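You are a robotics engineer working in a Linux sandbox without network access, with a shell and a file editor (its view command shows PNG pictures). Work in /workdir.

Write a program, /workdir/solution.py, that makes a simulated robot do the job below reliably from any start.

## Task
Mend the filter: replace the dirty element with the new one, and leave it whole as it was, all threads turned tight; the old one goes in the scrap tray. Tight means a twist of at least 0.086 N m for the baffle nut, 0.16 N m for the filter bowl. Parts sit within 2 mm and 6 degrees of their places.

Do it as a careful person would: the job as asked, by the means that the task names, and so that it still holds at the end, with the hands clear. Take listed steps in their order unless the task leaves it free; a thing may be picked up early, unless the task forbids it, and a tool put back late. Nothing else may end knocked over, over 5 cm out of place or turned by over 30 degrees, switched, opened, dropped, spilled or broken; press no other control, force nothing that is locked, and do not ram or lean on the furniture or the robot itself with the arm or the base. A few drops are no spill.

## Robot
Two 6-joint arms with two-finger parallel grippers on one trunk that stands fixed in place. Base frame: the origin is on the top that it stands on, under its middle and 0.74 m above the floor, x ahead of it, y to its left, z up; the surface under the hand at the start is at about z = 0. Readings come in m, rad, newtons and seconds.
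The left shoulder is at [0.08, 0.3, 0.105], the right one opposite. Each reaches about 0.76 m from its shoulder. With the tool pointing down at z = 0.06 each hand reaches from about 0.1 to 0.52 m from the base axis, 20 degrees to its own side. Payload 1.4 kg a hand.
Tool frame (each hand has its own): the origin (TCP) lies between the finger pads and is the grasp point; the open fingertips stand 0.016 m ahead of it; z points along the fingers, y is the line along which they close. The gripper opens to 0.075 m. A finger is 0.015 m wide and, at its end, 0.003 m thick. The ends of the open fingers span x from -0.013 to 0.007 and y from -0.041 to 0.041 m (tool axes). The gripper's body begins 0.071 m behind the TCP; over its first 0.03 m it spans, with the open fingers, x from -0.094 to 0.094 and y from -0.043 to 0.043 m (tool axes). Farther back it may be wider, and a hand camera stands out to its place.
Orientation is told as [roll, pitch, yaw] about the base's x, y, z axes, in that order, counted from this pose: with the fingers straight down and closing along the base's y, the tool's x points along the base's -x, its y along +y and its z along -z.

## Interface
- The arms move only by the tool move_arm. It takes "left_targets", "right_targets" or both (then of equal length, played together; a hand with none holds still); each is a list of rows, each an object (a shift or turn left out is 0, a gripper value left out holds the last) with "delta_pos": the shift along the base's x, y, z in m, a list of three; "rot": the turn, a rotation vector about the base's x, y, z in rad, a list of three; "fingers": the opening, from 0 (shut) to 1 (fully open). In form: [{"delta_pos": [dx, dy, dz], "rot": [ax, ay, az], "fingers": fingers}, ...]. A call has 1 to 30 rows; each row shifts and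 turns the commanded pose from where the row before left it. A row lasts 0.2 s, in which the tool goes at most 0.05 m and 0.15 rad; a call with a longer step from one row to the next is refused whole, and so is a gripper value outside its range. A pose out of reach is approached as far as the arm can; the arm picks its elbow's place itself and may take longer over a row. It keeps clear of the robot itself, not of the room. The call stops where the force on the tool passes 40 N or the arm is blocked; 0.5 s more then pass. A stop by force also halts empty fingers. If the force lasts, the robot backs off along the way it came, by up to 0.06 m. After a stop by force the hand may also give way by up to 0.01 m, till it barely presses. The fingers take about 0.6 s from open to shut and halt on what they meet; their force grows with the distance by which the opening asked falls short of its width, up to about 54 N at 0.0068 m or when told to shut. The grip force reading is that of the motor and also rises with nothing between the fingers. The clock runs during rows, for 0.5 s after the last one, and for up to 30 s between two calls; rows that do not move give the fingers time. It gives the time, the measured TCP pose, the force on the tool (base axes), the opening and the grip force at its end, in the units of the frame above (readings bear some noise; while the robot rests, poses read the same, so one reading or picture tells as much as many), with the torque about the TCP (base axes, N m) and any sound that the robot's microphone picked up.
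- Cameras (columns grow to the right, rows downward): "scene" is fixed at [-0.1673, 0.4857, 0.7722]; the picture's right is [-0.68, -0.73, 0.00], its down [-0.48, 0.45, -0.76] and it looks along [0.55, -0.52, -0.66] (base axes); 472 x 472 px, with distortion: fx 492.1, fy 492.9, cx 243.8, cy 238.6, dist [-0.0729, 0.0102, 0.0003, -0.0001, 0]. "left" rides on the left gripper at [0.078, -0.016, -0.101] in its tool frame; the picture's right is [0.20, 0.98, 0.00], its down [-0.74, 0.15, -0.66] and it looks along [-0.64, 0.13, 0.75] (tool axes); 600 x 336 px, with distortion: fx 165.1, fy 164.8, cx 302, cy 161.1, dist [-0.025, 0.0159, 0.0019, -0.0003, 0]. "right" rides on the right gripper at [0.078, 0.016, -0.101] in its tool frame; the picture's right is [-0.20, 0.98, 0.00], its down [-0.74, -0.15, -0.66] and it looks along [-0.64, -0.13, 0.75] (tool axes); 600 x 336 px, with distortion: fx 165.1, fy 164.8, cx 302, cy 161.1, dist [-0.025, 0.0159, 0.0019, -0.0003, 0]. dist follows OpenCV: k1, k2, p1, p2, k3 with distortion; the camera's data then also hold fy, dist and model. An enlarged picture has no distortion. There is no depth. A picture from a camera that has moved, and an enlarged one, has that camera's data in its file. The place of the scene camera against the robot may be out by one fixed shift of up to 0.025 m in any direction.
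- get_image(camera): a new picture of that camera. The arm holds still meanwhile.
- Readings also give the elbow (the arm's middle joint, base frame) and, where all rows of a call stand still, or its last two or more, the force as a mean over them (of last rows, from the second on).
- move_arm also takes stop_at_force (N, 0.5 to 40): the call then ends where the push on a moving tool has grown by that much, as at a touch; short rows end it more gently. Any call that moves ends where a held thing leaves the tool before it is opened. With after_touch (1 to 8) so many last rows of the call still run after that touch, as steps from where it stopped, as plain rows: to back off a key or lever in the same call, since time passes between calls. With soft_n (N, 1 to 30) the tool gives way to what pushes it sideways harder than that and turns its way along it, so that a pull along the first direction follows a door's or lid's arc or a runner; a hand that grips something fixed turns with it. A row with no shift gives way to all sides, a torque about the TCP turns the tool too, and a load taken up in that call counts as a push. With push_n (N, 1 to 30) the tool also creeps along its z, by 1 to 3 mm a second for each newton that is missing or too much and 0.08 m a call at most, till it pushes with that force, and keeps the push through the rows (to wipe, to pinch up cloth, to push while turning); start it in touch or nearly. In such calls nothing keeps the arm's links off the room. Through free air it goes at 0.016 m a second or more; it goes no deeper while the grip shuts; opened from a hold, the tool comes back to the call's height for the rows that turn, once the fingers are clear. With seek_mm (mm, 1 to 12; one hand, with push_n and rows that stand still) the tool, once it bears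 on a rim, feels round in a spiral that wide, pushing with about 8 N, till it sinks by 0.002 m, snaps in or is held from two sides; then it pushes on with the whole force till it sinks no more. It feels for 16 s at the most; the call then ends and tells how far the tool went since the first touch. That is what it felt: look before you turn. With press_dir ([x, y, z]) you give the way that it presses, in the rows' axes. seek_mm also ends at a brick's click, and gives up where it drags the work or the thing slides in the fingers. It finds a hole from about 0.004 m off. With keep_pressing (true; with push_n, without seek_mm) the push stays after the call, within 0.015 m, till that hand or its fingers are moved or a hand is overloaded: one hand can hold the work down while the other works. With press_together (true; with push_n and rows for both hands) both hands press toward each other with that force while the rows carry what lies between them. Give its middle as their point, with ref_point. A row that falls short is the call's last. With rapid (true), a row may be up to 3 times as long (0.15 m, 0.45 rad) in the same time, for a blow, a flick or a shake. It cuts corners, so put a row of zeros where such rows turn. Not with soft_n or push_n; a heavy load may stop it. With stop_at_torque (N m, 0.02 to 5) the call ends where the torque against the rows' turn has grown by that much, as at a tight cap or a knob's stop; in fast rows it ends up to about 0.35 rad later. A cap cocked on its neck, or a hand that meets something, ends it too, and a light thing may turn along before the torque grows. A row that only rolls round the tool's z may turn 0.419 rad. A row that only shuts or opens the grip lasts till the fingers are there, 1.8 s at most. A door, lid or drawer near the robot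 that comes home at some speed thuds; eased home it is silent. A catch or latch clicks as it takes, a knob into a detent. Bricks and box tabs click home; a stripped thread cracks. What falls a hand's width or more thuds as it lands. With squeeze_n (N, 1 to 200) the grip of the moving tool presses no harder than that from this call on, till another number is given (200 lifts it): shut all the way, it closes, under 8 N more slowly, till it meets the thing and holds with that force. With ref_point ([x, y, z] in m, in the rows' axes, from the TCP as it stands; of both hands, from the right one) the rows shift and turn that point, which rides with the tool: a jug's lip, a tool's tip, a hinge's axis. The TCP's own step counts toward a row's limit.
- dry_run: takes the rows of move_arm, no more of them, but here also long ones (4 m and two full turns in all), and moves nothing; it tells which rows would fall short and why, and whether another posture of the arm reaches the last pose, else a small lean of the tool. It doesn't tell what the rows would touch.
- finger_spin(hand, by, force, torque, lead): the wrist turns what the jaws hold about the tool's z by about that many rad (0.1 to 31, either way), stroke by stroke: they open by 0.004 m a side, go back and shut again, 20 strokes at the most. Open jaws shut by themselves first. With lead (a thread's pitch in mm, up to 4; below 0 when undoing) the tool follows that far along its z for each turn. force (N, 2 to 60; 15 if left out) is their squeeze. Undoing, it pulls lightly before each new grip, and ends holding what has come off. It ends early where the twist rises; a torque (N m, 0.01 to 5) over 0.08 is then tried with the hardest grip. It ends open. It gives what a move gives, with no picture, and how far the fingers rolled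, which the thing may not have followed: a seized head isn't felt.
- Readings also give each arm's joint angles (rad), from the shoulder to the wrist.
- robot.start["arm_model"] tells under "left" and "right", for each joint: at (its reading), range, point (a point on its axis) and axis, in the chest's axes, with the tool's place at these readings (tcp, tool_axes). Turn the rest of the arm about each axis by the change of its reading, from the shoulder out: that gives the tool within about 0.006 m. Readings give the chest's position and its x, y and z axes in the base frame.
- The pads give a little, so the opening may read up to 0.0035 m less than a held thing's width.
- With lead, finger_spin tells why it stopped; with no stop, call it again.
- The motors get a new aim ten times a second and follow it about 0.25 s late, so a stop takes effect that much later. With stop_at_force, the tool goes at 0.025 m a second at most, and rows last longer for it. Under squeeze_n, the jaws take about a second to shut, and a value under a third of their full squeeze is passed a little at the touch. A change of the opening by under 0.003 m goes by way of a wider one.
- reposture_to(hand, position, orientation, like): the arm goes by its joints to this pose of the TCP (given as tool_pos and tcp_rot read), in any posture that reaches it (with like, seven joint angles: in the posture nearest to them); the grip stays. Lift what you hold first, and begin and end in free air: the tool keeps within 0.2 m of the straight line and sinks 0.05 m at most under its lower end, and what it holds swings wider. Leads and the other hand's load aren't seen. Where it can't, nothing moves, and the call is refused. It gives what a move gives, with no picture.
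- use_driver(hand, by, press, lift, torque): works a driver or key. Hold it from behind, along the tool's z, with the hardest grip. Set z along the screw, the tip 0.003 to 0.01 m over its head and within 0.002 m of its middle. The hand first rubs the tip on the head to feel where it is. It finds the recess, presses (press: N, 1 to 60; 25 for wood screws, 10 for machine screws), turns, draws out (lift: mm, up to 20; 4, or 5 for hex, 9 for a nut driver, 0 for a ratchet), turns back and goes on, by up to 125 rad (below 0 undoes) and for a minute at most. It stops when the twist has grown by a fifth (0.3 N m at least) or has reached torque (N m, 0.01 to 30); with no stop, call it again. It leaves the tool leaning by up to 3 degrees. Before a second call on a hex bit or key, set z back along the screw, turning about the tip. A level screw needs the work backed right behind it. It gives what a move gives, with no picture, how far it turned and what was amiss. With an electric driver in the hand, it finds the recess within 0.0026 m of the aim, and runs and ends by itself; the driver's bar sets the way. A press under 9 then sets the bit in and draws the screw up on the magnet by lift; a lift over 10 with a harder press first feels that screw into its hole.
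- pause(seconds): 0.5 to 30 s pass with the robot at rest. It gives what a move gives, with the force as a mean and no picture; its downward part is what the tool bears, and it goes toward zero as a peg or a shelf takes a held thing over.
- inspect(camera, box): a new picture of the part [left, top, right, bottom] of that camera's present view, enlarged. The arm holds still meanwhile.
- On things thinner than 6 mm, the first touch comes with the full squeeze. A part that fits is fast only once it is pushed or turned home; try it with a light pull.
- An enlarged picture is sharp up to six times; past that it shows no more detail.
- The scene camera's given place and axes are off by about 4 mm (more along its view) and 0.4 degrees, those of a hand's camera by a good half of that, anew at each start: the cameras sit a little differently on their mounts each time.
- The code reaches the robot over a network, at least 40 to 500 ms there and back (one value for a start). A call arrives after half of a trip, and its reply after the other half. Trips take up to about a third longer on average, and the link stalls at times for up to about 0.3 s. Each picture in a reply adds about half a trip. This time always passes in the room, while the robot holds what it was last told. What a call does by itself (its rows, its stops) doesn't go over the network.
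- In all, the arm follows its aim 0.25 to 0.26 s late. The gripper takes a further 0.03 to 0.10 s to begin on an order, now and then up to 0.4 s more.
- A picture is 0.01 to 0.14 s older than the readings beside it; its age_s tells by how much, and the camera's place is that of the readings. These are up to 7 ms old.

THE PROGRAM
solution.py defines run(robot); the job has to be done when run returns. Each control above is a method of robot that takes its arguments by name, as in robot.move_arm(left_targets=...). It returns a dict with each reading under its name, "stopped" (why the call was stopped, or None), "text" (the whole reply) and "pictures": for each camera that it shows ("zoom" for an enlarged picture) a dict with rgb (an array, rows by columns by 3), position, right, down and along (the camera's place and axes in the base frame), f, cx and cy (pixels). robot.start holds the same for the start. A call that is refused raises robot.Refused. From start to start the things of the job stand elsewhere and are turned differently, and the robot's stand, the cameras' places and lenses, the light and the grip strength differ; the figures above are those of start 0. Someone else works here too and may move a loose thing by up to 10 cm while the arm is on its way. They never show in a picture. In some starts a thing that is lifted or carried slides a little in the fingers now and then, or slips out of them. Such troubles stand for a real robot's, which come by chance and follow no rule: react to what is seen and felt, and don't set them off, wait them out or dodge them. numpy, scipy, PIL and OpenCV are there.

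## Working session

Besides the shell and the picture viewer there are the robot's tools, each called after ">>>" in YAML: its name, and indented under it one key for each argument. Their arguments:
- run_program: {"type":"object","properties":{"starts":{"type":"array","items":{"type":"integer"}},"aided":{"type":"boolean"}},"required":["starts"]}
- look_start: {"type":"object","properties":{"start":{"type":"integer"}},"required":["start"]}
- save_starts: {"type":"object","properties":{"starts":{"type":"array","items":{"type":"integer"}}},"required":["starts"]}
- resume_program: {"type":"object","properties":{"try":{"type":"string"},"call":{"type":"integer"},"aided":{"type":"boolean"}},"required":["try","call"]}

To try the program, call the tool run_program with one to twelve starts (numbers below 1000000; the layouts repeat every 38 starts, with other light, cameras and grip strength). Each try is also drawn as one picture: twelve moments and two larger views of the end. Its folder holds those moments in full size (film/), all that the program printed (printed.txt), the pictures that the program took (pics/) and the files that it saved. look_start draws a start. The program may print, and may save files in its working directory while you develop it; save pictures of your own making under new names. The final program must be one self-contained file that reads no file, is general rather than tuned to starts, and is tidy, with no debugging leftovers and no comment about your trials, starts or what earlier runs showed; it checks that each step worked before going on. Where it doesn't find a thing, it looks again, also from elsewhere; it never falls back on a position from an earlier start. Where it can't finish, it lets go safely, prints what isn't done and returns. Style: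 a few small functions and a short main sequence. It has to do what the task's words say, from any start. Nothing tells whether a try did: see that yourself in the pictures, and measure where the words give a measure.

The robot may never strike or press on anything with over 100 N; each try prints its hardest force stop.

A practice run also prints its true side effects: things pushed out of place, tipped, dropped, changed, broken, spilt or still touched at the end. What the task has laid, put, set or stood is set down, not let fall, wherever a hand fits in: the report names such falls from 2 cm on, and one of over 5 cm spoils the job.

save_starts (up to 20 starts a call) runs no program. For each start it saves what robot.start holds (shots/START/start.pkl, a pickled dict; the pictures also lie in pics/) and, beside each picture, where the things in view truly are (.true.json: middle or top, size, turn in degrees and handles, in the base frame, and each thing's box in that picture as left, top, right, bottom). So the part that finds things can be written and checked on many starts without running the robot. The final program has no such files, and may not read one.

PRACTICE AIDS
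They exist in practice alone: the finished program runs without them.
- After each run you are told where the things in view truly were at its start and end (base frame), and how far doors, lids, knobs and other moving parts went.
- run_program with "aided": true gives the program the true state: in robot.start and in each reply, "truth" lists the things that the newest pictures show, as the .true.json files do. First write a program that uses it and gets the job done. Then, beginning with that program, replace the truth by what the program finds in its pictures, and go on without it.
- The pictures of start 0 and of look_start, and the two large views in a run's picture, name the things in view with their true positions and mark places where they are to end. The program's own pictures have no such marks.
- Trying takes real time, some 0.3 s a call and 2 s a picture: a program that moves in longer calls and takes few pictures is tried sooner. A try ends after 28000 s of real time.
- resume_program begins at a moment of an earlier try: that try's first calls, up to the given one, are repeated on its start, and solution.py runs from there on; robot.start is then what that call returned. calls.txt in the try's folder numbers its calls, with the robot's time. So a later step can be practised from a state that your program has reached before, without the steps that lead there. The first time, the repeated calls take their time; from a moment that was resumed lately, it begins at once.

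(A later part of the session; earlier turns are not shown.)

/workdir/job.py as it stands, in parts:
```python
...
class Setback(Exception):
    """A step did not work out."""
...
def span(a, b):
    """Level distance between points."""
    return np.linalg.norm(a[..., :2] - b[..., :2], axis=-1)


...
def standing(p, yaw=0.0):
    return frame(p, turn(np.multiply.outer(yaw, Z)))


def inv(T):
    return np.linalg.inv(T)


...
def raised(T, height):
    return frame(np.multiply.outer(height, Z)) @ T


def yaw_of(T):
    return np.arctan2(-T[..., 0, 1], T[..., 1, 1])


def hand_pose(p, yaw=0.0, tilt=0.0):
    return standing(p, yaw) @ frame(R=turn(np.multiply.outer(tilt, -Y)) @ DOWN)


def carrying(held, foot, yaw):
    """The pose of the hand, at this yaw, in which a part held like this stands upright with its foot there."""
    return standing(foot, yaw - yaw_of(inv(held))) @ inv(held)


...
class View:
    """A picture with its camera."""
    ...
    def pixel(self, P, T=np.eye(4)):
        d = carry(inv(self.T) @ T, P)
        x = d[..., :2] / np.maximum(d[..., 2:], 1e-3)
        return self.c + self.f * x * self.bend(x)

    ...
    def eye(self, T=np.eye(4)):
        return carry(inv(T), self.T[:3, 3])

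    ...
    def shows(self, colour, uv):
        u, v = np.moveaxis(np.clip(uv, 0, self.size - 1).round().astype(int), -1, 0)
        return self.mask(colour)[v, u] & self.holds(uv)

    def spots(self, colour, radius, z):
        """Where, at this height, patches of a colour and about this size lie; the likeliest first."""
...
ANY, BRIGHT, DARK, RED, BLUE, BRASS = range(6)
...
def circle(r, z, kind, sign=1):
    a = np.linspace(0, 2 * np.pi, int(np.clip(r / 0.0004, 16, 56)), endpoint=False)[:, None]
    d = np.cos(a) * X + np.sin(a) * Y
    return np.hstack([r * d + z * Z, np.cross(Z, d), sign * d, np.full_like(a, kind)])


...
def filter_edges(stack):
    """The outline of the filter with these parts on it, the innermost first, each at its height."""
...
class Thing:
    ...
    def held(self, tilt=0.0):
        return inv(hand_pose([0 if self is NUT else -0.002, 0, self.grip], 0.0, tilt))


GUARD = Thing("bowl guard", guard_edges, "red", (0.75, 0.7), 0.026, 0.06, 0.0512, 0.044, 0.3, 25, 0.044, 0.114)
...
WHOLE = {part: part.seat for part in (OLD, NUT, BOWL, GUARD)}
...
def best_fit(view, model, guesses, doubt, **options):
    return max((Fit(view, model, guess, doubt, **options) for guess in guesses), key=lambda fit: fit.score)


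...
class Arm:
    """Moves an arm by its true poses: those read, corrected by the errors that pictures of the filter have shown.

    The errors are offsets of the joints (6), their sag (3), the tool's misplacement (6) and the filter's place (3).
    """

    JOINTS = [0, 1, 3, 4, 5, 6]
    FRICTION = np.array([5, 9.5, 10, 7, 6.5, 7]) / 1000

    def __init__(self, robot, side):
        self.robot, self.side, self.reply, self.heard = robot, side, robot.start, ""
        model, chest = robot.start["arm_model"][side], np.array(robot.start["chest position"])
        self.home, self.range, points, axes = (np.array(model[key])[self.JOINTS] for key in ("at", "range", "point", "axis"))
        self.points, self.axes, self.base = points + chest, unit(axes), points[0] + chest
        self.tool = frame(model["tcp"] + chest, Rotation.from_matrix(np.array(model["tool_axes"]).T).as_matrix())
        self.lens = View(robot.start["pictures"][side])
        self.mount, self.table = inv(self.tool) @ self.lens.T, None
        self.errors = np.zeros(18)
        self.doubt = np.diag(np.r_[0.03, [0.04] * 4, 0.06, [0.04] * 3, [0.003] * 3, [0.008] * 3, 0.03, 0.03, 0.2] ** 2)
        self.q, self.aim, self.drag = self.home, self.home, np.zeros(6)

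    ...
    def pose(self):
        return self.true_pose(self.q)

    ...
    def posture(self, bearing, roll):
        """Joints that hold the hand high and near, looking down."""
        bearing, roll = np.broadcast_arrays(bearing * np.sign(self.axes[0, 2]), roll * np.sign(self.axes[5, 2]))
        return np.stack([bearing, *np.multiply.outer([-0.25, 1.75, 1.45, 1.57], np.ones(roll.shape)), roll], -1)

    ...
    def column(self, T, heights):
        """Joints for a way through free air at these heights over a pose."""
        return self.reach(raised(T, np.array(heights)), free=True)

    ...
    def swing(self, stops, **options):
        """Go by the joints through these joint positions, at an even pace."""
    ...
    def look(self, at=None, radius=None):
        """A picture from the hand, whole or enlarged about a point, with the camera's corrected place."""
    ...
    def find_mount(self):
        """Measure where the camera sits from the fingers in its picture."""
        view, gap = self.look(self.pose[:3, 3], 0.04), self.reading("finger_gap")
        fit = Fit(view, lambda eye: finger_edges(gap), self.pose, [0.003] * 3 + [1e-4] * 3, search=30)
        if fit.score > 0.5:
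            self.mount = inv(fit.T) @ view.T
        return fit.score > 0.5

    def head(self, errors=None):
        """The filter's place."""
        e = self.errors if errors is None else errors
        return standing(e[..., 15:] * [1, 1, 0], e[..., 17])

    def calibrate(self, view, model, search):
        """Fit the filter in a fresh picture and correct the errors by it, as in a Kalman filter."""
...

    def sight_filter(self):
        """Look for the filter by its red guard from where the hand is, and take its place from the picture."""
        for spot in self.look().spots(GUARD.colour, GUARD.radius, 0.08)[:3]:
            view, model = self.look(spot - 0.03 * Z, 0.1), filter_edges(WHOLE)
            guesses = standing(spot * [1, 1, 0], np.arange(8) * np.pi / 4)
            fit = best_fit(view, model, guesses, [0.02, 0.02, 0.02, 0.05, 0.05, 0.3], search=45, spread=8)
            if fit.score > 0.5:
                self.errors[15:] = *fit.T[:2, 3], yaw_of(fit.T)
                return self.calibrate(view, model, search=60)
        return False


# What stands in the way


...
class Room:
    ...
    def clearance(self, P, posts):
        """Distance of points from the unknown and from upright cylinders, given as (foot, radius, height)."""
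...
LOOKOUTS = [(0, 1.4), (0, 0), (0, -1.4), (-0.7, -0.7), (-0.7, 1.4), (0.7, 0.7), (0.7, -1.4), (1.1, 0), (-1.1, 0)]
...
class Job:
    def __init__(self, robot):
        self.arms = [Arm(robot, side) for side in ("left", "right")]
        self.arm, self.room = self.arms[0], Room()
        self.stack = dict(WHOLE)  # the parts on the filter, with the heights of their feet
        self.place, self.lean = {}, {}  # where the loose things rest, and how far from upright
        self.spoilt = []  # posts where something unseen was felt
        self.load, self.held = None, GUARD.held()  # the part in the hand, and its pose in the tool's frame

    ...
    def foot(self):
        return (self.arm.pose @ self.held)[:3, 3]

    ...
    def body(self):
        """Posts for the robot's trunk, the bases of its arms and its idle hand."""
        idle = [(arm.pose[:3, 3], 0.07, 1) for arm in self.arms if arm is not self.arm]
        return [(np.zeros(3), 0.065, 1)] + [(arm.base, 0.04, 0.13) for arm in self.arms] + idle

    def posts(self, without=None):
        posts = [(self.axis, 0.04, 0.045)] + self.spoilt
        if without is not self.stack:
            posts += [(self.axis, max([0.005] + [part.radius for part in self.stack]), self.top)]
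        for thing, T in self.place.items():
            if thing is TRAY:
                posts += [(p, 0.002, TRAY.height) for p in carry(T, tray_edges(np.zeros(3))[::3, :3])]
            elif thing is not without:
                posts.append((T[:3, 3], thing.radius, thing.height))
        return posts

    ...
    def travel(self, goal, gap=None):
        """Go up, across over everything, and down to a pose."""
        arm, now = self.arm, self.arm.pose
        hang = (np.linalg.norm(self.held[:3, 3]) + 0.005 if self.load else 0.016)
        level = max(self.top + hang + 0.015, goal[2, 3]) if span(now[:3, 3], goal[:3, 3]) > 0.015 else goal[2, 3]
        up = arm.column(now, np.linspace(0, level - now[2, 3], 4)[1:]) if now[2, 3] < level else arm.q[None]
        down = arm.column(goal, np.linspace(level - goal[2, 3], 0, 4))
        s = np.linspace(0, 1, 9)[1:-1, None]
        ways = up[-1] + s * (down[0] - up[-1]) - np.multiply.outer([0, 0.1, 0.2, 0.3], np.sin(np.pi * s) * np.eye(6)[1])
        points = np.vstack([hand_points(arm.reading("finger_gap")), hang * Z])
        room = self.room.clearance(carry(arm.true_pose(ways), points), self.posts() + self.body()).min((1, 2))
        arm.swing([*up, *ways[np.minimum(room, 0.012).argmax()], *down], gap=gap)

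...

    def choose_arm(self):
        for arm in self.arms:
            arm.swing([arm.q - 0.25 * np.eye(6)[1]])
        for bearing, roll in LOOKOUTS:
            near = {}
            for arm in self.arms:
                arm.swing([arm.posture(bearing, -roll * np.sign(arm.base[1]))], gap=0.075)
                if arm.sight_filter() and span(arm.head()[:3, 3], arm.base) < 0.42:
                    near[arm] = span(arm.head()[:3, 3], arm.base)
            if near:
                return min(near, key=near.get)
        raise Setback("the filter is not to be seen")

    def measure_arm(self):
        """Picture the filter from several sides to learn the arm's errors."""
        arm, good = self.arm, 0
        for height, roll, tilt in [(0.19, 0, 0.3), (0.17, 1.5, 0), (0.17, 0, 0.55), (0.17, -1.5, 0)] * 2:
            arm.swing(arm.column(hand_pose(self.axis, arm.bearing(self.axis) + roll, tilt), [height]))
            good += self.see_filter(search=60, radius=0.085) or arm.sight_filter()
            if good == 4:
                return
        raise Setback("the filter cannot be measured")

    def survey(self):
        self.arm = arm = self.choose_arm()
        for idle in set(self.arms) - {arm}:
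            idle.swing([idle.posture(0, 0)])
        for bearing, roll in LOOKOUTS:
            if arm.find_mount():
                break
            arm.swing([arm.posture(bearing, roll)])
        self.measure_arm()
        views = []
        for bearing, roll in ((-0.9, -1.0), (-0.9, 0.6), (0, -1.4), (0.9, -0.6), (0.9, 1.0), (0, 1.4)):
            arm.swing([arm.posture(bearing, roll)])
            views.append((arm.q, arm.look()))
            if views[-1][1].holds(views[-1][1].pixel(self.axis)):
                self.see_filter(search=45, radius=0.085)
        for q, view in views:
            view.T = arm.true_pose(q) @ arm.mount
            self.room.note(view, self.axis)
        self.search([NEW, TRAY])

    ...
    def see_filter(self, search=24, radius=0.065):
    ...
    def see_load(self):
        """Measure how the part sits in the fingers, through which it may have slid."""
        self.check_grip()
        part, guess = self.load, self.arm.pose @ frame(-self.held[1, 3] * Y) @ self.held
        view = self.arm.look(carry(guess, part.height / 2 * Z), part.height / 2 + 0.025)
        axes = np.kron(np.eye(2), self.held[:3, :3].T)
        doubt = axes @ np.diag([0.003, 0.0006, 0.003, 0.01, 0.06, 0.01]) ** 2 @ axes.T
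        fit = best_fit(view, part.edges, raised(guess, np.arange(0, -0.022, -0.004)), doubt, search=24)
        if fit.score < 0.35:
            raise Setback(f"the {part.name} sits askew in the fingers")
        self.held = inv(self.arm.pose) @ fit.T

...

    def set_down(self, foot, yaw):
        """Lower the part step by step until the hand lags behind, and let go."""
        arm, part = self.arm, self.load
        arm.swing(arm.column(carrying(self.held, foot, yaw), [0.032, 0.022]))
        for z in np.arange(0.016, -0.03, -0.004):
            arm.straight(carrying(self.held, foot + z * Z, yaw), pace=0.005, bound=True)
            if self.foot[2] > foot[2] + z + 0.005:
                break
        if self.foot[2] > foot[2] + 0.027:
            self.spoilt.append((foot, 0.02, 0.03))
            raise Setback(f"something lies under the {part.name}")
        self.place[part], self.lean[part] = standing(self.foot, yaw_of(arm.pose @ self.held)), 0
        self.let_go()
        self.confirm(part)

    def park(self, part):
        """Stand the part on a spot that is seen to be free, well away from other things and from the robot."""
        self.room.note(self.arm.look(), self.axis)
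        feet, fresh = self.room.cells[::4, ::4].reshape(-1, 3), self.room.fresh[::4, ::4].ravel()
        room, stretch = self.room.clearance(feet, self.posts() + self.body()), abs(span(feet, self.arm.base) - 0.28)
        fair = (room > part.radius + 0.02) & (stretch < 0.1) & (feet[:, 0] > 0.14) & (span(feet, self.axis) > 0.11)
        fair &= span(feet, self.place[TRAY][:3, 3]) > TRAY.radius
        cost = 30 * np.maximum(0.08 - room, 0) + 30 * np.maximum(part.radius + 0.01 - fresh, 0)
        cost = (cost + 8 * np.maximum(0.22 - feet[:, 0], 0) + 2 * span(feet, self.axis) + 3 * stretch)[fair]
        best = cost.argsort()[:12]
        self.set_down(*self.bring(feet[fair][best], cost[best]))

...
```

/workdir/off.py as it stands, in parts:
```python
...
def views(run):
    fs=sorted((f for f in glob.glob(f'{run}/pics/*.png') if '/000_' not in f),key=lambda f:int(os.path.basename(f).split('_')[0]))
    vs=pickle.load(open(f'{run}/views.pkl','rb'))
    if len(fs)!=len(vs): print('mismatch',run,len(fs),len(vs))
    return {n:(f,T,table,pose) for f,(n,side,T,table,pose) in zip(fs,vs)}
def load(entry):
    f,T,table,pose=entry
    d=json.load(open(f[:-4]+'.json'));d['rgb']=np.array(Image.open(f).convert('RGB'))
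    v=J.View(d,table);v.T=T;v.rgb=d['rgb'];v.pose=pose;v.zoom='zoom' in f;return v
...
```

```bash
cd /workdir; python - <<'E'
s=open('job.py').read()
def rep(a,b):
    global s
    assert s.count(a)==1,(s.count(a),a)
    s=s.replace(a,b)
def between(a,b,new):
    global s
    i=s.index(a);j=s.index(b,i)
    s=s[:i]+new+s[j:]
rep('''    FRICTION = np.array([5, 9.5, 10, 7, 6.5, 7]) / 1000
''','''    FRICTION = np.array([5, 9.5, 10, 7, 6.5, 7]) / 1000
    DOUBT = np.diag(np.r_[0.03, [0.04] * 4, 0.06, [0.04] * 3, [0.003] * 3, [0.008] * 3, 0.03, 0.03, 0.2] ** 2)
''')
between("        self.errors = np.zeros(18)\n","        self.q, self.aim, self.drag = self.home","        self.errors, self.doubt = np.zeros(18), self.DOUBT\n")
between("    def sight_filter(self):","# What stands in the way",'''    def sight_filter(self):
        """Forget the errors and look for the filter by its red guard. Unlike a drawing of it, it has table around it."""
        self.errors, self.doubt = np.zeros(18), self.DOUBT
        for spot in self.look().spots(GUARD.colour, GUARD.radius, 0.08)[:3]:
            view, model = self.look(spot - 0.03 * Z, 0.1), filter_edges(WHOLE)
            guesses = standing(spot * [1, 1, 0], np.arange(8) * np.pi / 4)
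            fit = best_fit(view, model, guesses, [0.02, 0.02, 0.02, 0.05, 0.05, 0.3], search=45, spread=8)
            if fit.score > 0.5 and view.shows("table", view.pixel(circle(0.065, 0, ANY)[:, :3], fit.T)).mean() > 0.2:
                self.errors[15:] = *fit.T[:2, 3], yaw_of(fit.T)
                return self.calibrate(view, model, search=60)
        return False


''')
between("    def choose_arm(self):","        views = []\n",'''    def choose_arm(self):
        """Look with both hands from one lookout after another; the arm nearer the filter gets the job."""
        for arm in self.arms:
            arm.swing([arm.q - 0.25 * np.eye(6)[1]])
        for bearing, roll in LOOKOUTS * 2:
            near = {}
            for arm in self.arms:
                arm.swing([arm.posture(bearing, -roll * np.sign(arm.base[1]))], gap=0.075)
                if arm.sight_filter() and span(arm.head()[:3, 3], arm.base) < 0.42:
                    near[arm] = span(arm.head()[:3, 3], arm.base)
            if near:
                self.arm = min(near, key=near.get)
                if self.measure_arm():
                    return self.arm
        raise Setback("the filter is not to be seen")

    def measure_arm(self):
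        """Learn the arm's errors from pictures of its fingers and of the filter; true if enough of them fit."""
        arm, good = self.arm, 0
        for idle in set(self.arms) - {arm}:
            idle.swing([idle.posture(0, 0)])
        for lookout in LOOKOUTS:
            if arm.find_mount():
                break
            arm.swing([arm.posture(*lookout)])
        for height, roll, tilt in [(0.19, 0, 0.3), (0.17, 1.5, 0), (0.17, 0, 0.55), (0.17, -1.5, 0)] * 2:
            arm.swing(arm.column(hand_pose(self.axis, arm.bearing(self.axis) + roll, tilt), [height]))
            good += self.see_filter(search=60, radius=0.085)
            if good in (0, 4):
                break
        return good == 4

    def survey(self):
        arm = self.choose_arm()
''')
rep("        views = []\n","        views = []\n")
rep("        arm = self.choose_arm()\n        views = []\n","        arm, views = self.choose_arm(), []\n")
rep("""        hang = (np.linalg.norm(self.held[:3, 3]) + 0.005 if self.load else 0.016)
""","""        slide = np.clip(self.load.height - self.load.grip, 0.005, 0.025) if self.load else 0
        hang = np.linalg.norm(self.held[:3, 3]) + slide if self.load else 0.016
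""")
rep("""        fit = best_fit(view, part.edges, raised(guess, np.arange(0, -0.022, -0.004)), doubt, search=24)
""","""        feet = self.arm.pose[2, 3] - np.arange(part.grip - 0.004, part.height + 0.012, 0.004)
        fit = best_fit(view, part.edges, raised(guess, feet - guess[2, 3]), doubt, search=24)
""")
between("    def set_down(self, foot, yaw):","        self.place[part], self.lean[part] = standing(self.foot",'''    def set_down(self, foot, yaw):
        """Lower the part step by step until the hand lags behind, and let go.

        An early touch is put down to the part having slid in the fingers, but it takes a second try to be sure.
        """
        arm, part = self.arm, self.load
        for z in np.r_[0.034, 0.024, np.arange(0.016, -0.07, -0.004)]:
            arm.swing(arm.column(carrying(self.held, foot, yaw), [z]), bound=True)
            early = self.foot[2] - foot[2]
            if early > z + 0.005:
                break
        self.held = inv(arm.pose) @ raised(arm.pose @ self.held, np.clip(early, -0.008, 0.008) - early)
        if early > 0.018:
            self.spoilt.append((foot, 0.02, 0.03))
            raise Setback(f"the {part.name} touches down too early")
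''')
rep("        posts = [(self.axis, 0.04, 0.045)] + self.spoilt\n","        posts = [(self.axis, 0.04, 0.045)]\n")
rep("""        room, stretch = self.room.clearance(feet, self.posts() + self.body()), abs(span(feet, self.arm.base) - 0.28)
""","""        room = self.room.clearance(feet, self.posts() + self.body() + self.spoilt)
        stretch = abs(span(feet, self.arm.base) - 0.28)
""")
rep("# posts where something unseen was felt","# posts where something unseen may lie")
open('job.py','w').write(s)
E
cat > /workdir/t21.py <<'E'
import sys; sys.path.insert(0,'/workdir')
import numpy as np, job as J, re, glob, pickle, json
from PIL import Image
for run in sorted(glob.glob('/workdir/runs/029*')+glob.glob('/workdir/runs/032*')):
    t=open(run+'/log.txt').read().split('=== STEP 1')[0]
    V={v[0]:v for v in pickle.load(open(run+'/views.pkl','rb'))};o=[]
    for n,sc in re.findall(r'\[(\d+) \d+\]   fit sight_filter ([\d.]+)',t):
        n=int(n)
        if float(sc)<0.45: continue
        f=f'{run}/pics/{n:03d}_zoom'
        p=json.load(open(f+'.json'));p['rgb']=np.array(Image.open(f+'.png').convert('RGB'))
        v=J.View(p,V[n][3]);v.T=V[n][2]
        best=None
        for spot in v.spots('red',0.026,0.08)[:2]:
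            fit=J.best_fit(v,J.filter_edges(J.WHOLE),J.standing(spot*[1,1,0],np.arange(8)*np.pi/4),[0.02,0.02,0.02,0.05,0.05,0.3],search=45,spread=8)
            o.append(f"{sc}/{fit.score:.2f}:{v.shows('table',v.pixel(J.circle(0.065,0,0)[:,:3],fit.T)).mean():.2f}")
    print(run[-7:],' '.join(o))
E
cd /tmp; python /workdir/t21.py
```

```text
Traceback (most recent call last):
  File "/workdir/t21.py", line 11, in <module>
    p=json.load(open(f+'.json'));p['rgb']=np.array(Image.open(f+'.png').convert('RGB'))
                ~~~~^^^^^^^^^^^
FileNotFoundError: [Errno 2] No such file or directory: '/workdir/runs/029_start38/pics/005_zoom.json'
```

```bash
cd /workdir; ls runs/029_start38/pics | grep png | head -12 | tr '\n' ' '; echo; ls runs/029_start38/ov | head -8 | tr '\n' ' '; sed -n 1,12p runs/029_start38/calls.txt | tr '\n' ';'; python - <<'E'
import pickle
print([v[0] for v in pickle.load(open('/workdir/runs/029_start38/views.pkl','rb'))][:12])
E
```

```text
000_left.png 000_right.png 000_scene.png 005_left.png 006_zoom.png 008_right.png 009_zoom.png 012_zoom.png 014_zoom.png 017_zoom.png 019_zoom.png 022_zoom.png 
005_calibrate1.jpg 005_sight_filter.jpg 008_calibrate1.jpg 008_sight_filter.jpg 010_find_mount.jpg 012_calibrate.jpg 014_calibrate.jpg 016_calibrate.jpg 1 1.3 s move_arm;2 2.5 s move_arm;3 5.5 s move_arm;4 5.6 s get_image;5 5.9 s inspect;6 9.4 s move_arm;7 9.5 s get_image;8 9.7 s inspect;9 13.5 s move_arm;10 13.6 s inspect;11 16.3 s move_arm;12 16.4 s inspect;[4, 5, 7, 8, 10, 12, 14, 16, 18, 20, 21, 23]
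```

```bash
cd /workdir; python - <<'E'
s=open('t21.py').read()
s=s.replace("        f=f'{run}/pics/{n:03d}_zoom'\n","        f=sorted(x for x in glob.glob(run+'/pics/*.png') if '/000_' not in x)[list(V).index(n)][:-4]\n")
open('t21.py','w').write(s)
E
cd /tmp; python /workdir/t21.py
```

```text
start38 0.75/0.75:0.82 0.75/0.20:0.34 0.75/0.75:0.86 0.75/0.20:0.32
start40 0.59/0.59:0.62 0.48/0.48:0.38 0.48/0.20:0.23 0.76/0.76:0.52 0.76/0.15:0.18
start42 0.69/0.69:0.61 0.69/0.17:0.34 0.83/0.83:0.80 0.83/0.17:0.34
start44 0.70/0.70:0.82 0.70/0.22:0.43 0.74/0.73:0.61 0.74/0.20:0.29
start45 0.81/0.81:0.82 0.81/0.18:0.34 0.67/0.67:0.82 0.67/0.22:0.23
start46 0.80/0.80:0.82 0.80/0.30:0.16 0.72/0.72:0.68 0.72/0.22:0.36
start47 0.81/0.81:0.80 0.81/0.21:0.21
start48 0.57/0.57:0.46 0.57/0.17:0.34 0.52/0.52:0.43
start50 0.82/0.28:0.23 0.82/0.82:0.62
start53 0.77/0.76:0.80 0.77/0.24:0.30
start58 0.75/0.75:0.82 0.75/0.31:0.34
start63 0.67/0.67:0.52 0.67/0.21:0.34 0.53/0.53:0.41 0.53/0.16:0.23
start41 0.74/0.74:0.82 0.74/0.19:0.12
start43 0.77/0.76:0.79 0.77/0.41:0.00
start49 0.81/0.41:0.16 0.81/0.81:0.70
start51 0.53/0.53:0.41 0.53/0.19:0.20 0.57/0.57:0.71
start52 0.80/0.80:0.43 0.80/0.38:0.23
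start54 0.50/0.50:0.00 0.50/0.75:0.18 0.75/0.75:0.66 0.75/0.28:0.25 0.84/0.84:0.80 0.84/0.24:0.00 0.52/0.52:0.00 0.52/0.16:0.00 0.77/0.77:0.48 0.77/0.17:0.30 0.79/0.79:0.45 0.79/0.29:0.29 0.70/0.69:0.57 0.70/0.20:0.27
start55 0.79/0.79:0.45 0.79/0.26:0.23
start56 0.78/0.78:0.41 0.78/0.17:0.09
start57 0.68/0.69:0.59 0.68/0.13:0.23 0.54/0.54:0.70 0.54/0.19:0.16
start59 0.73/0.74:0.82 0.73/0.27:0.30
start60 0.73/0.73:0.82 0.73/0.16:0.23 0.76/0.76:0.84 0.76/0.17:0.23
start61 0.88/0.88:0.79 0.88/0.27:0.29
```

>>> run_program:
  starts: [54,60,49,62,64,65,66,67,68,69,70,71]
  aided: true

```text
start 54: the program ran to its end; ended at 611 s after 360 calls; force stops 0; side effects: none; picture: runs/033_start54/film.png
truly, at the start (base frame, m): new element middle [0.269, -0.206, 0.014], turned 83.0 degrees; baffle nut middle [0.318, -0.325, 0.091], turned -90.0 degrees; filter bowl middle [0.318, -0.325, 0.086], turned -90.0 degrees; bowl guard middle [0.318, -0.325, 0.074], turned -90.0 degrees; dirty element middle [0.318, -0.325, 0.068], turned -90.0 degrees; scrap tray top [0.328, -0.431, 0.004], turned 81.0 degrees; air filter leaflet middle [0.526, -0.389, 0.133], turned -80.0 degrees; scrap tray middle [0.328, -0.431, 0.015], turned -99.0 degrees; signal tower leaflet middle [0.587, 0.235, 0.133], turned -90.0 degrees; buzzer middle [0.368, 0.11, 0.014], turned 90.0 degrees; red lens middle [0.248, 0.13, 0.029], turned 90.0 degrees; green lens middle [0.278, 0.045, 0.029], turned 90.0 degrees
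truly, at the end (base frame, m): new element middle [0.318, -0.325, 0.068], turned 52.0 degrees; baffle nut middle [0.318, -0.325, 0.091], turned -65.0 degrees; filter bowl middle [0.318, -0.325, 0.086], turned 57.0 degrees; bowl guard middle [0.318, -0.325, 0.074], turned -90.0 degrees; dirty element middle [0.327, -0.431, 0.018], turned -94.0 degrees; scrap tray top [0.328, -0.431, 0.004], turned 81.0 degrees; red lens middle [0.248, 0.13, 0.029], turned 90.0 degrees; scrap tray middle [0.328, -0.431, 0.015], turned -99.0 degrees; buzzer middle [0.368, 0.11, 0.014], turned 90.0 degrees; air filter leaflet middle [0.526, -0.389, 0.133], turned -80.0 degrees; green lens middle [0.278, 0.045, 0.029], turned 90.0 degrees; signal tower leaflet middle [0.587, 0.235, 0.133], turned -90.0 degrees
DONE t 611 calls 360

start 60: the program ran to its end; ended at 554 s after 380 calls; force stops 0; side effects: none; picture: runs/033_start60/film.png
truly, at the start (base frame, m): new element middle [0.149, 0.055, 0.014], turned 67.0 degrees; baffle nut middle [0.368, 0.075, 0.091], turned -90.0 degrees; filter bowl middle [0.368, 0.075, 0.086], turned -90.0 degrees; bowl guard middle [0.368, 0.075, 0.074], turned -90.0 degrees; dirty element middle [0.368, 0.075, 0.068], turned -90.0 degrees; scrap tray top [0.301, -0.101, 0.004], turned 61.0 degrees; green lens middle [0.328, 0.445, 0.029], turned 90.0 degrees; buzzer middle [0.418, 0.51, 0.014], turned 90.0 degrees; scrap tray middle [0.301, -0.101, 0.015], turned -119.0 degrees; red lens middle [0.298, 0.53, 0.029], turned 90.0 degrees; air filter leaflet middle [0.56, 0.029, 0.133], turned -106.0 degrees; signal tower leaflet middle [0.637, 0.635, 0.133], turned -90.0 degrees
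truly, at the end (base frame, m): new element middle [0.368, 0.075, 0.068], turned 91.0 degrees; baffle nut middle [0.368, 0.075, 0.091], turned -63.0 degrees; filter bowl middle [0.368, 0.075, 0.086], turned 61.0 degrees; bowl guard middle [0.368, 0.075, 0.074], turned -89.0 degrees; dirty element middle [0.298, -0.099, 0.018], turned -89.0 degrees; scrap tray top [0.301, -0.101, 0.004], turned 61.0 degrees; green lens middle [0.328, 0.445, 0.029], turned 90.0 degrees; scrap tray middle [0.301, -0.101, 0.015], turned -119.0 degrees; red lens middle [0.298, 0.53, 0.029], turned 90.0 degrees; buzzer middle [0.418, 0.51, 0.014], turned 90.0 degrees; air filter leaflet middle [0.56, 0.029, 0.133], turned -106.0 degrees
DONE t 554 calls 380

start 49: the program ran to its end; ended at 601 s after 430 calls; force stops 0; side effects: none; picture: runs/033_start49/film.png
truly, at the start (base frame, m): new element middle [0.209, -0.253, 0.014], turned -58.0 degrees; baffle nut middle [0.268, -0.375, 0.091], turned -90.0 degrees; filter bowl middle [0.268, -0.375, 0.086], turned -90.0 degrees; bowl guard middle [0.268, -0.375, 0.074], turned -90.0 degrees; dirty element middle [0.268, -0.375, 0.068], turned -90.0 degrees; scrap tray top [0.186, -0.456, 0.004], turned -62.0 degrees; air filter leaflet middle [0.446, -0.37, 0.133], turned -80.0 degrees; signal tower leaflet middle [0.537, 0.185, 0.133], turned -90.0 degrees; scrap tray middle [0.186, -0.456, 0.015], turned 118.0 degrees; buzzer middle [0.318, 0.06, 0.014], turned 90.0 degrees; red lens middle [0.198, 0.08, 0.029], turned 90.0 degrees; green lens middle [0.228, -0.005, 0.029], turned 90.0 degrees
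truly, at the end (base frame, m): new element middle [0.268, -0.375, 0.068], turned -144.0 degrees; baffle nut middle [0.268, -0.375, 0.091], turned -66.0 degrees; filter bowl middle [0.268, -0.375, 0.086], turned 63.0 degrees; bowl guard middle [0.268, -0.375, 0.074], turned -88.0 degrees; dirty element middle [0.188, -0.454, 0.018], turned -56.0 degrees; scrap tray top [0.186, -0.457, 0.004], turned -62.0 degrees; scrap tray middle [0.186, -0.457, 0.015], turned 118.0 degrees; buzzer middle [0.318, 0.06, 0.014], turned 90.0 degrees; signal tower leaflet middle [0.537, 0.185, 0.133], turned -90.0 degrees; air filter leaflet middle [0.445, -0.534, 0.133], turned -78.0 degrees; green lens middle [0.228, -0.005, 0.029], turned 90.0 degrees
Setback with the filter bowl: the filter bowl touches down too early
Setback with the filter bowl: the filter bowl touches down too early
DONE t 601 calls 430

start 62: the program ran to its end; ended at 575 s after 377 calls; force stops 0; side effects: none; picture: runs/033_start62/film.png
truly, at the start (base frame, m): new element middle [0.177, 0.071, 0.014], turned 115.0 degrees; baffle nut middle [0.268, 0.075, 0.091], turned -90.0 degrees; filter bowl middle [0.268, 0.075, 0.086], turned -90.0 degrees; bowl guard middle [0.268, 0.075, 0.074], turned -90.0 degrees; scrap tray top [0.279, -0.088, 0.004], turned 127.0 degrees; air filter leaflet middle [0.481, 0.147, 0.133], turned -97.0 degrees; green lens middle [0.228, 0.445, 0.029], turned 90.0 degrees; buzzer middle [0.318, 0.51, 0.014], turned 90.0 degrees; scrap tray middle [0.279, -0.088, 0.015], turned -53.0 degrees; red lens middle [0.198, 0.53, 0.029], turned 90.0 degrees; signal tower leaflet middle [0.537, 0.635, 0.133], turned -90.0 degrees
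truly, at the end (base frame, m): new element middle [0.268, 0.074, 0.068], turned 105.0 degrees; baffle nut middle [0.268, 0.075, 0.091], turned -60.0 degrees; filter bowl middle [0.268, 0.075, 0.086], turned 56.0 degrees; bowl guard middle [0.268, 0.075, 0.074], turned -91.0 degrees; dirty element middle [0.281, -0.088, 0.018], turned -8.0 degrees; scrap tray top [0.279, -0.088, 0.004], turned 127.0 degrees; green lens middle [0.228, 0.445, 0.029], turned 90.0 degrees; scrap tray middle [0.279, -0.088, 0.015], turned -53.0 degrees; buzzer middle [0.318, 0.51, 0.014], turned 90.0 degrees; air filter leaflet middle [0.481, 0.147, 0.133], turned -97.0 degrees; red lens middle [0.198, 0.53, 0.029], turned 90.0 degrees; signal tower leaflet middle [0.537, 0.635, 0.133], turned -90.0 degrees
DONE t 575 calls 377

start 64: the program ran to its end; ended at 594 s after 368 calls; force stops 0; side effects: none; picture: runs/033_start64/film.png
truly, at the start (base frame, m): new element middle [0.335, 0.067, 0.014], turned -123.0 degrees; baffle nut middle [0.318, -0.075, 0.091], turned -90.0 degrees; filter bowl middle [0.318, -0.075, 0.086], turned -90.0 degrees; bowl guard middle [0.318, -0.075, 0.074], turned -90.0 degrees; dirty element middle [0.318, -0.075, 0.068], turned -90.0 degrees; scrap tray top [0.181, -0.079, 0.004], turned 152.0 degrees; buzzer middle [0.368, 0.36, 0.014], turned 90.0 degrees; green lens middle [0.278, 0.295, 0.029], turned 90.0 degrees; red lens middle [0.248, 0.38, 0.029], turned 90.0 degrees; signal tower leaflet middle [0.587, 0.485, 0.133], turned -90.0 degrees; air filter leaflet middle [0.526, -0.048, 0.133], turned -74.0 degrees; scrap tray middle [0.181, -0.079, 0.015], turned -28.0 degrees
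truly, at the end (base frame, m): new element middle [0.318, -0.075, 0.068], turned -92.0 degrees; baffle nut middle [0.318, -0.075, 0.091], turned -65.0 degrees; filter bowl middle [0.318, -0.075, 0.086], turned 52.0 degrees; bowl guard middle [0.318, -0.075, 0.074], turned -90.0 degrees; dirty element middle [0.188, -0.07, 0.018], turned -69.0 degrees; scrap tray top [0.181, -0.079, 0.004], turned 152.0 degrees; green lens middle [0.278, 0.295, 0.029], turned 90.0 degrees; red lens middle [0.248, 0.38, 0.029], turned 90.0 degrees; buzzer middle [0.368, 0.36, 0.014], turned 90.0 degrees; scrap tray middle [0.181, -0.079, 0.015], turned -28.0 degrees; air filter leaflet middle [0.526, -0.048, 0.133], turned -74.0 degrees; signal tower leaflet middle [0.587, 0.485, 0.133], turned -90.0 degrees
DONE t 594 calls 368

start 65: the program ran to its end; ended at 653 s after 368 calls; force stops 0; side effects: none; picture: runs/033_start65/film.png
truly, at the start (base frame, m): new element middle [0.234, 0.037, 0.014], turned 14.0 degrees; baffle nut middle [0.368, 0.075, 0.091], turned -90.0 degrees; filter bowl middle [0.368, 0.075, 0.086], turned -90.0 degrees; bowl guard middle [0.368, 0.075, 0.074], turned -90.0 degrees; dirty element middle [0.368, 0.075, 0.068], turned -90.0 degrees; scrap tray top [0.267, -0.071, 0.004], turned 55.0 degrees; green lens middle [0.328, 0.445, 0.029], turned 90.0 degrees; buzzer middle [0.418, 0.51, 0.014], turned 90.0 degrees; red lens middle [0.298, 0.53, 0.029], turned 90.0 degrees; scrap tray middle [0.267, -0.071, 0.015], turned -125.0 degrees; air filter leaflet middle [0.569, 0.012, 0.133], turned -106.0 degrees; signal tower leaflet middle [0.637, 0.635, 0.133], turned -90.0 degrees
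truly, at the end (base frame, m): new element middle [0.368, 0.075, 0.068], turned 35.0 degrees; baffle nut middle [0.368, 0.075, 0.091], turned -60.0 degrees; filter bowl middle [0.368, 0.075, 0.086], turned 56.0 degrees; bowl guard middle [0.368, 0.075, 0.074], turned -90.0 degrees; dirty element middle [0.272, -0.072, 0.018], turned -98.0 degrees; scrap tray top [0.267, -0.071, 0.004], turned 55.0 degrees; green lens middle [0.328, 0.445, 0.029], turned 90.0 degrees; scrap tray middle [0.267, -0.071, 0.015], turned -125.0 degrees; air filter leaflet middle [0.569, 0.012, 0.133], turned -106.0 degrees
DONE t 653 calls 368

start 66: the program ran to its end; ended at 578 s after 379 calls; force stops 0; side effects: none; picture: runs/033_start66/film.png
truly, at the start (base frame, m): new element middle [0.237, 0.139, 0.014], turned 119.0 degrees; baffle nut middle [0.318, 0.025, 0.091], turned -90.0 degrees; filter bowl middle [0.318, 0.025, 0.086], turned -90.0 degrees; bowl guard middle [0.318, 0.025, 0.074], turned -90.0 degrees; dirty element middle [0.318, 0.025, 0.068], turned -90.0 degrees; scrap tray top [0.253, -0.1, 0.004], turned 78.0 degrees; green lens middle [0.278, 0.395, 0.029], turned 90.0 degrees; buzzer middle [0.368, 0.46, 0.014], turned 90.0 degrees; red lens middle [0.248, 0.48, 0.029], turned 90.0 degrees; scrap tray middle [0.253, -0.1, 0.015], turned -102.0 degrees; air filter leaflet middle [0.524, 0.07, 0.133], turned -79.0 degrees; signal tower leaflet middle [0.587, 0.585, 0.133], turned -90.0 degrees
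truly, at the end (base frame, m): new element middle [0.319, 0.025, 0.068], turned 132.0 degrees; baffle nut middle [0.318, 0.025, 0.091], turned -77.0 degrees; filter bowl middle [0.318, 0.025, 0.086], turned 57.0 degrees; bowl guard middle [0.318, 0.025, 0.074], turned -91.0 degrees; dirty element middle [0.26, -0.104, 0.018], turned -58.0 degrees; scrap tray top [0.253, -0.1, 0.004], turned 78.0 degrees; green lens middle [0.278, 0.395, 0.029], turned 90.0 degrees; red lens middle [0.248, 0.48, 0.029], turned 90.0 degrees; scrap tray middle [0.253, -0.1, 0.015], turned -102.0 degrees; air filter leaflet middle [0.524, 0.07, 0.133], turned -79.0 degrees
DONE t 578 calls 379

start 67: the program ran to its end; ended at 537 s after 345 calls; force stops 0; side effects: none; picture: runs/033_start67/film.png
truly, at the start (base frame, m): new element middle [0.126, -0.127, 0.014], turned 143.0 degrees; baffle nut middle [0.218, -0.325, 0.091], turned -90.0 degrees; filter bowl middle [0.218, -0.325, 0.086], turned -90.0 degrees; bowl guard middle [0.218, -0.325, 0.074], turned -90.0 degrees; dirty element middle [0.218, -0.325, 0.068], turned -90.0 degrees; scrap tray top [0.303, -0.34, 0.004], turned -101.0 degrees; signal tower leaflet middle [0.487, 0.235, 0.133], turned -90.0 degrees; scrap tray middle [0.303, -0.34, 0.015], turned 79.0 degrees; air filter leaflet middle [0.47, -0.303, 0.133], turned -88.0 degrees; buzzer middle [0.268, 0.11, 0.014], turned 90.0 degrees; red lens middle [0.148, 0.13, 0.029], turned 90.0 degrees; green lens middle [0.178, 0.045, 0.029], turned 90.0 degrees
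truly, at the end (base frame, m): new element middle [0.218, -0.325, 0.068], turned 114.0 degrees; baffle nut middle [0.218, -0.325, 0.091], turned -60.0 degrees; filter bowl middle [0.218, -0.325, 0.086], turned 60.0 degrees; bowl guard middle [0.218, -0.325, 0.074], turned -89.0 degrees; dirty element middle [0.304, -0.341, 0.018], turned -125.0 degrees; scrap tray top [0.303, -0.34, 0.004], turned -101.0 degrees; scrap tray middle [0.303, -0.34, 0.015], turned 79.0 degrees; air filter leaflet middle [0.47, -0.303, 0.133], turned -88.0 degrees; red lens middle [0.148, 0.13, 0.029], turned 90.0 degrees; signal tower leaflet middle [0.487, 0.235, 0.133], turned -90.0 degrees; buzzer middle [0.268, 0.11, 0.014], turned 90.0 degrees; green lens middle [0.178, 0.045, 0.029], turned 90.0 degrees
DONE t 537 calls 345

start 68: the program ran to its end; ended at 653 s after 362 calls; force stops 0; side effects: none; picture: runs/033_start68/film.png
truly, at the start (base frame, m): new element middle [0.32, 0.054, 0.014], turned -66.0 degrees; baffle nut middle [0.318, -0.075, 0.091], turned -90.0 degrees; filter bowl middle [0.318, -0.075, 0.086], turned -90.0 degrees; bowl guard middle [0.318, -0.075, 0.074], turned -90.0 degrees; dirty element middle [0.318, -0.075, 0.068], turned -90.0 degrees; scrap tray top [0.195, -0.073, 0.004], turned 13.0 degrees; buzzer middle [0.368, 0.36, 0.014], turned 90.0 degrees; green lens middle [0.278, 0.295, 0.029], turned 90.0 degrees; air filter leaflet middle [0.526, -0.174, 0.133], turned -87.0 degrees; red lens middle [0.248, 0.38, 0.029], turned 90.0 degrees; signal tower leaflet middle [0.587, 0.485, 0.133], turned -90.0 degrees; scrap tray middle [0.195, -0.073, 0.015], turned -167.0 degrees
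truly, at the end (base frame, m): new element middle [0.318, -0.076, 0.068], turned -84.0 degrees; baffle nut middle [0.318, -0.075, 0.091], turned -62.0 degrees; filter bowl middle [0.318, -0.075, 0.086], turned 57.0 degrees; bowl guard middle [0.318, -0.075, 0.074], turned -89.0 degrees; dirty element middle [0.195, -0.074, 0.018], turned -32.0 degrees; scrap tray top [0.195, -0.073, 0.004], turned 13.0 degrees; green lens middle [0.278, 0.295, 0.029], turned 90.0 degrees; red lens middle [0.248, 0.38, 0.029], turned 90.0 degrees; buzzer middle [0.368, 0.36, 0.014], turned 90.0 degrees; scrap tray middle [0.195, -0.073, 0.015], turned -167.0 degrees; air filter leaflet middle [0.526, -0.174, 0.133], turned -87.0 degrees; signal tower leaflet middle [0.587, 0.485, 0.133], turned -90.0 degrees
DONE t 653 calls 362

start 69: the program ran to its end; ended at 564 s after 345 calls; force stops 0; side effects: none; picture: runs/033_start69/film.png
truly, at the start (base frame, m): new element middle [0.244, -0.233, 0.014], turned -7.0 degrees; baffle nut middle [0.318, -0.275, 0.091], turned -90.0 degrees; filter bowl middle [0.318, -0.275, 0.086], turned -90.0 degrees; bowl guard middle [0.318, -0.275, 0.074], turned -90.0 degrees; scrap tray top [0.282, -0.392, 0.004], turned 56.0 degrees; air filter leaflet middle [0.502, -0.246, 0.133], turned -78.0 degrees; buzzer middle [0.368, 0.16, 0.014], turned 90.0 degrees; signal tower leaflet middle [0.587, 0.285, 0.133], turned -90.0 degrees; red lens middle [0.248, 0.18, 0.029], turned 90.0 degrees; scrap tray middle [0.282, -0.392, 0.015], turned -124.0 degrees
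truly, at the end (base frame, m): new element middle [0.318, -0.275, 0.068], turned 15.0 degrees; baffle nut middle [0.318, -0.275, 0.091], turned -60.0 degrees; filter bowl middle [0.318, -0.275, 0.086], turned 57.0 degrees; bowl guard middle [0.318, -0.275, 0.074], turned -91.0 degrees; dirty element middle [0.282, -0.394, 0.018], turned -126.0 degrees; scrap tray top [0.282, -0.393, 0.004], turned 56.0 degrees; red lens middle [0.248, 0.18, 0.029], turned 90.0 degrees; scrap tray middle [0.282, -0.393, 0.015], turned -124.0 degrees; buzzer middle [0.368, 0.16, 0.014], turned 90.0 degrees; green lens middle [0.278, 0.095, 0.029], turned 90.0 degrees; air filter leaflet middle [0.502, -0.246, 0.133], turned -78.0 degrees; signal tower leaflet middle [0.587, 0.285, 0.133], turned -90.0 degrees
DONE t 564 calls 345

start 70: the program ran to its end; ended at 558 s after 351 calls; force stops 0; side effects: none; picture: runs/033_start70/film.png
truly, at the start (base frame, m): new element middle [0.353, -0.418, 0.014], turned 111.0 degrees; baffle nut middle [0.368, -0.325, 0.091], turned -90.0 degrees; filter bowl middle [0.368, -0.325, 0.086], turned -90.0 degrees; bowl guard middle [0.368, -0.325, 0.074], turned -90.0 degrees; dirty element middle [0.368, -0.325, 0.068], turned -90.0 degrees; scrap tray top [0.321, -0.177, 0.004], turned 3.0 degrees; air filter leaflet middle [0.528, -0.273, 0.133], turned -96.0 degrees; scrap tray middle [0.321, -0.177, 0.015], turned -177.0 degrees; red lens middle [0.298, 0.13, 0.029], turned 90.0 degrees; buzzer middle [0.418, 0.11, 0.014], turned 90.0 degrees; signal tower leaflet middle [0.637, 0.235, 0.133], turned -90.0 degrees; green lens middle [0.328, 0.045, 0.029], turned 90.0 degrees
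truly, at the end (base frame, m): new element middle [0.368, -0.325, 0.068], turned 41.0 degrees; baffle nut middle [0.368, -0.325, 0.091], turned -61.0 degrees; filter bowl middle [0.368, -0.325, 0.086], turned 55.0 degrees; bowl guard middle [0.368, -0.325, 0.074], turned -89.0 degrees; dirty element middle [0.318, -0.176, 0.018], turned 8.0 degrees; scrap tray top [0.321, -0.177, 0.004], turned 3.0 degrees; red lens middle [0.298, 0.13, 0.029], turned 90.0 degrees; scrap tray middle [0.321, -0.177, 0.015], turned -177.0 degrees; air filter leaflet middle [0.528, -0.273, 0.133], turned -96.0 degrees; buzzer middle [0.418, 0.11, 0.014], turned 90.0 degrees; green lens middle [0.328, 0.045, 0.029], turned 90.0 degrees; signal tower leaflet middle [0.637, 0.235, 0.133], turned -90.0 degrees
DONE t 558 calls 351

start 71: the program ran to its end; ended at 625 s after 375 calls; force stops 0; side effects: none; picture: runs/033_start71/film.png
truly, at the start (base frame, m): new element middle [0.296, -0.251, 0.014], turned -172.0 degrees; baffle nut middle [0.318, -0.375, 0.091], turned -90.0 degrees; filter bowl middle [0.318, -0.375, 0.086], turned -90.0 degrees; bowl guard middle [0.318, -0.375, 0.074], turned -90.0 degrees; dirty element middle [0.318, -0.375, 0.068], turned -90.0 degrees; scrap tray top [0.204, -0.51, 0.004], turned 111.0 degrees; scrap tray middle [0.204, -0.51, 0.015], turned -69.0 degrees; signal tower leaflet middle [0.587, 0.185, 0.133], turned -90.0 degrees; buzzer middle [0.368, 0.06, 0.014], turned 90.0 degrees; green lens middle [0.278, -0.005, 0.029], turned 90.0 degrees; air filter leaflet middle [0.527, -0.481, 0.133], turned -106.0 degrees
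truly, at the end (base frame, m): new element middle [0.318, -0.375, 0.068], turned 167.0 degrees; baffle nut middle [0.318, -0.375, 0.091], turned -62.0 degrees; filter bowl middle [0.318, -0.375, 0.086], turned 60.0 degrees; bowl guard middle [0.318, -0.375, 0.074], turned -91.0 degrees; dirty element middle [0.209, -0.507, 0.018], turned -56.0 degrees; scrap tray top [0.204, -0.51, 0.004], turned 111.0 degrees; red lens middle [0.248, 0.08, 0.029], turned 90.0 degrees; scrap tray middle [0.204, -0.51, 0.015], turned -69.0 degrees; buzzer middle [0.368, 0.06, 0.014], turned 90.0 degrees; green lens middle [0.278, -0.005, 0.029], turned 90.0 degrees; air filter leaflet middle [0.527, -0.481, 0.133], turned -106.0 degrees; signal tower leaflet middle [0.587, 0.185, 0.133], turned -90.0 degrees
DONE t 625 calls 375
```

```bash
cd /workdir; python ev.py 033 | cut -c1-500
```

```text
start49 DONE t 601 calls 430 sv 42 tw [0.27, 0.53] [0.59, 0.13, 0.6] | s2@96 SB set_down the filter bowl touches down too early  | s2@132 SB set_down the filter bowl touches down too early  | s3@248 air filter leaflet [2.0, 2.0, 0.0] since 247 | s4@263 air filter leaflet [-5.0, -165.0, 0.0] since 262
start54 DONE t 611 calls 360 sv 49 tw [0.25, 0.51] [0.59, 0.62, 0.66] | 
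start60 DONE t 554 calls 380 sv 59 tw [0.29, 0.61] [0.54, 0.58, 0.62] | s8@368 slid 4
start62 DONE t 575 calls 377 sv 67 tw [0.25, 0.65] [0.52, 0.61, 0.63] | 
start64 DONE t 594 calls 368 sv 54 tw [0.29, 0.61] [0.4, 0.64, 0.7] | 
start65 DONE t 653 calls 368 sv 54 tw [0.31, 0.77] [0.58, 0.6, 0.67] | 
start66 DONE t 578 calls 379 sv 56 tw [0.27, 0.63] [0.4, 0.64, 0.7] | 
start67 DONE t 537 calls 345 sv 37 tw [0.31, 0.54] [0.52, 0.55, 0.69] | 
start68 DONE t 653 calls 362 sv 55 tw [0.29, 0.79] [0.43, 0.54, 0.61] | 
start69 DONE t 564 calls 345 sv 39 tw [0.26, 0.66] [0.6, 0.59, 0.7] | 
start70 DONE t 558 calls 351 sv 39 tw [0.27, 0.71] [0.61, 0.65, 0.65] | 
start71 DONE t 625 calls 375 sv 41 tw [0.26, 0.5] [0.44, 0.6, 0.66] | s7@308 moved filter bowl 98
```

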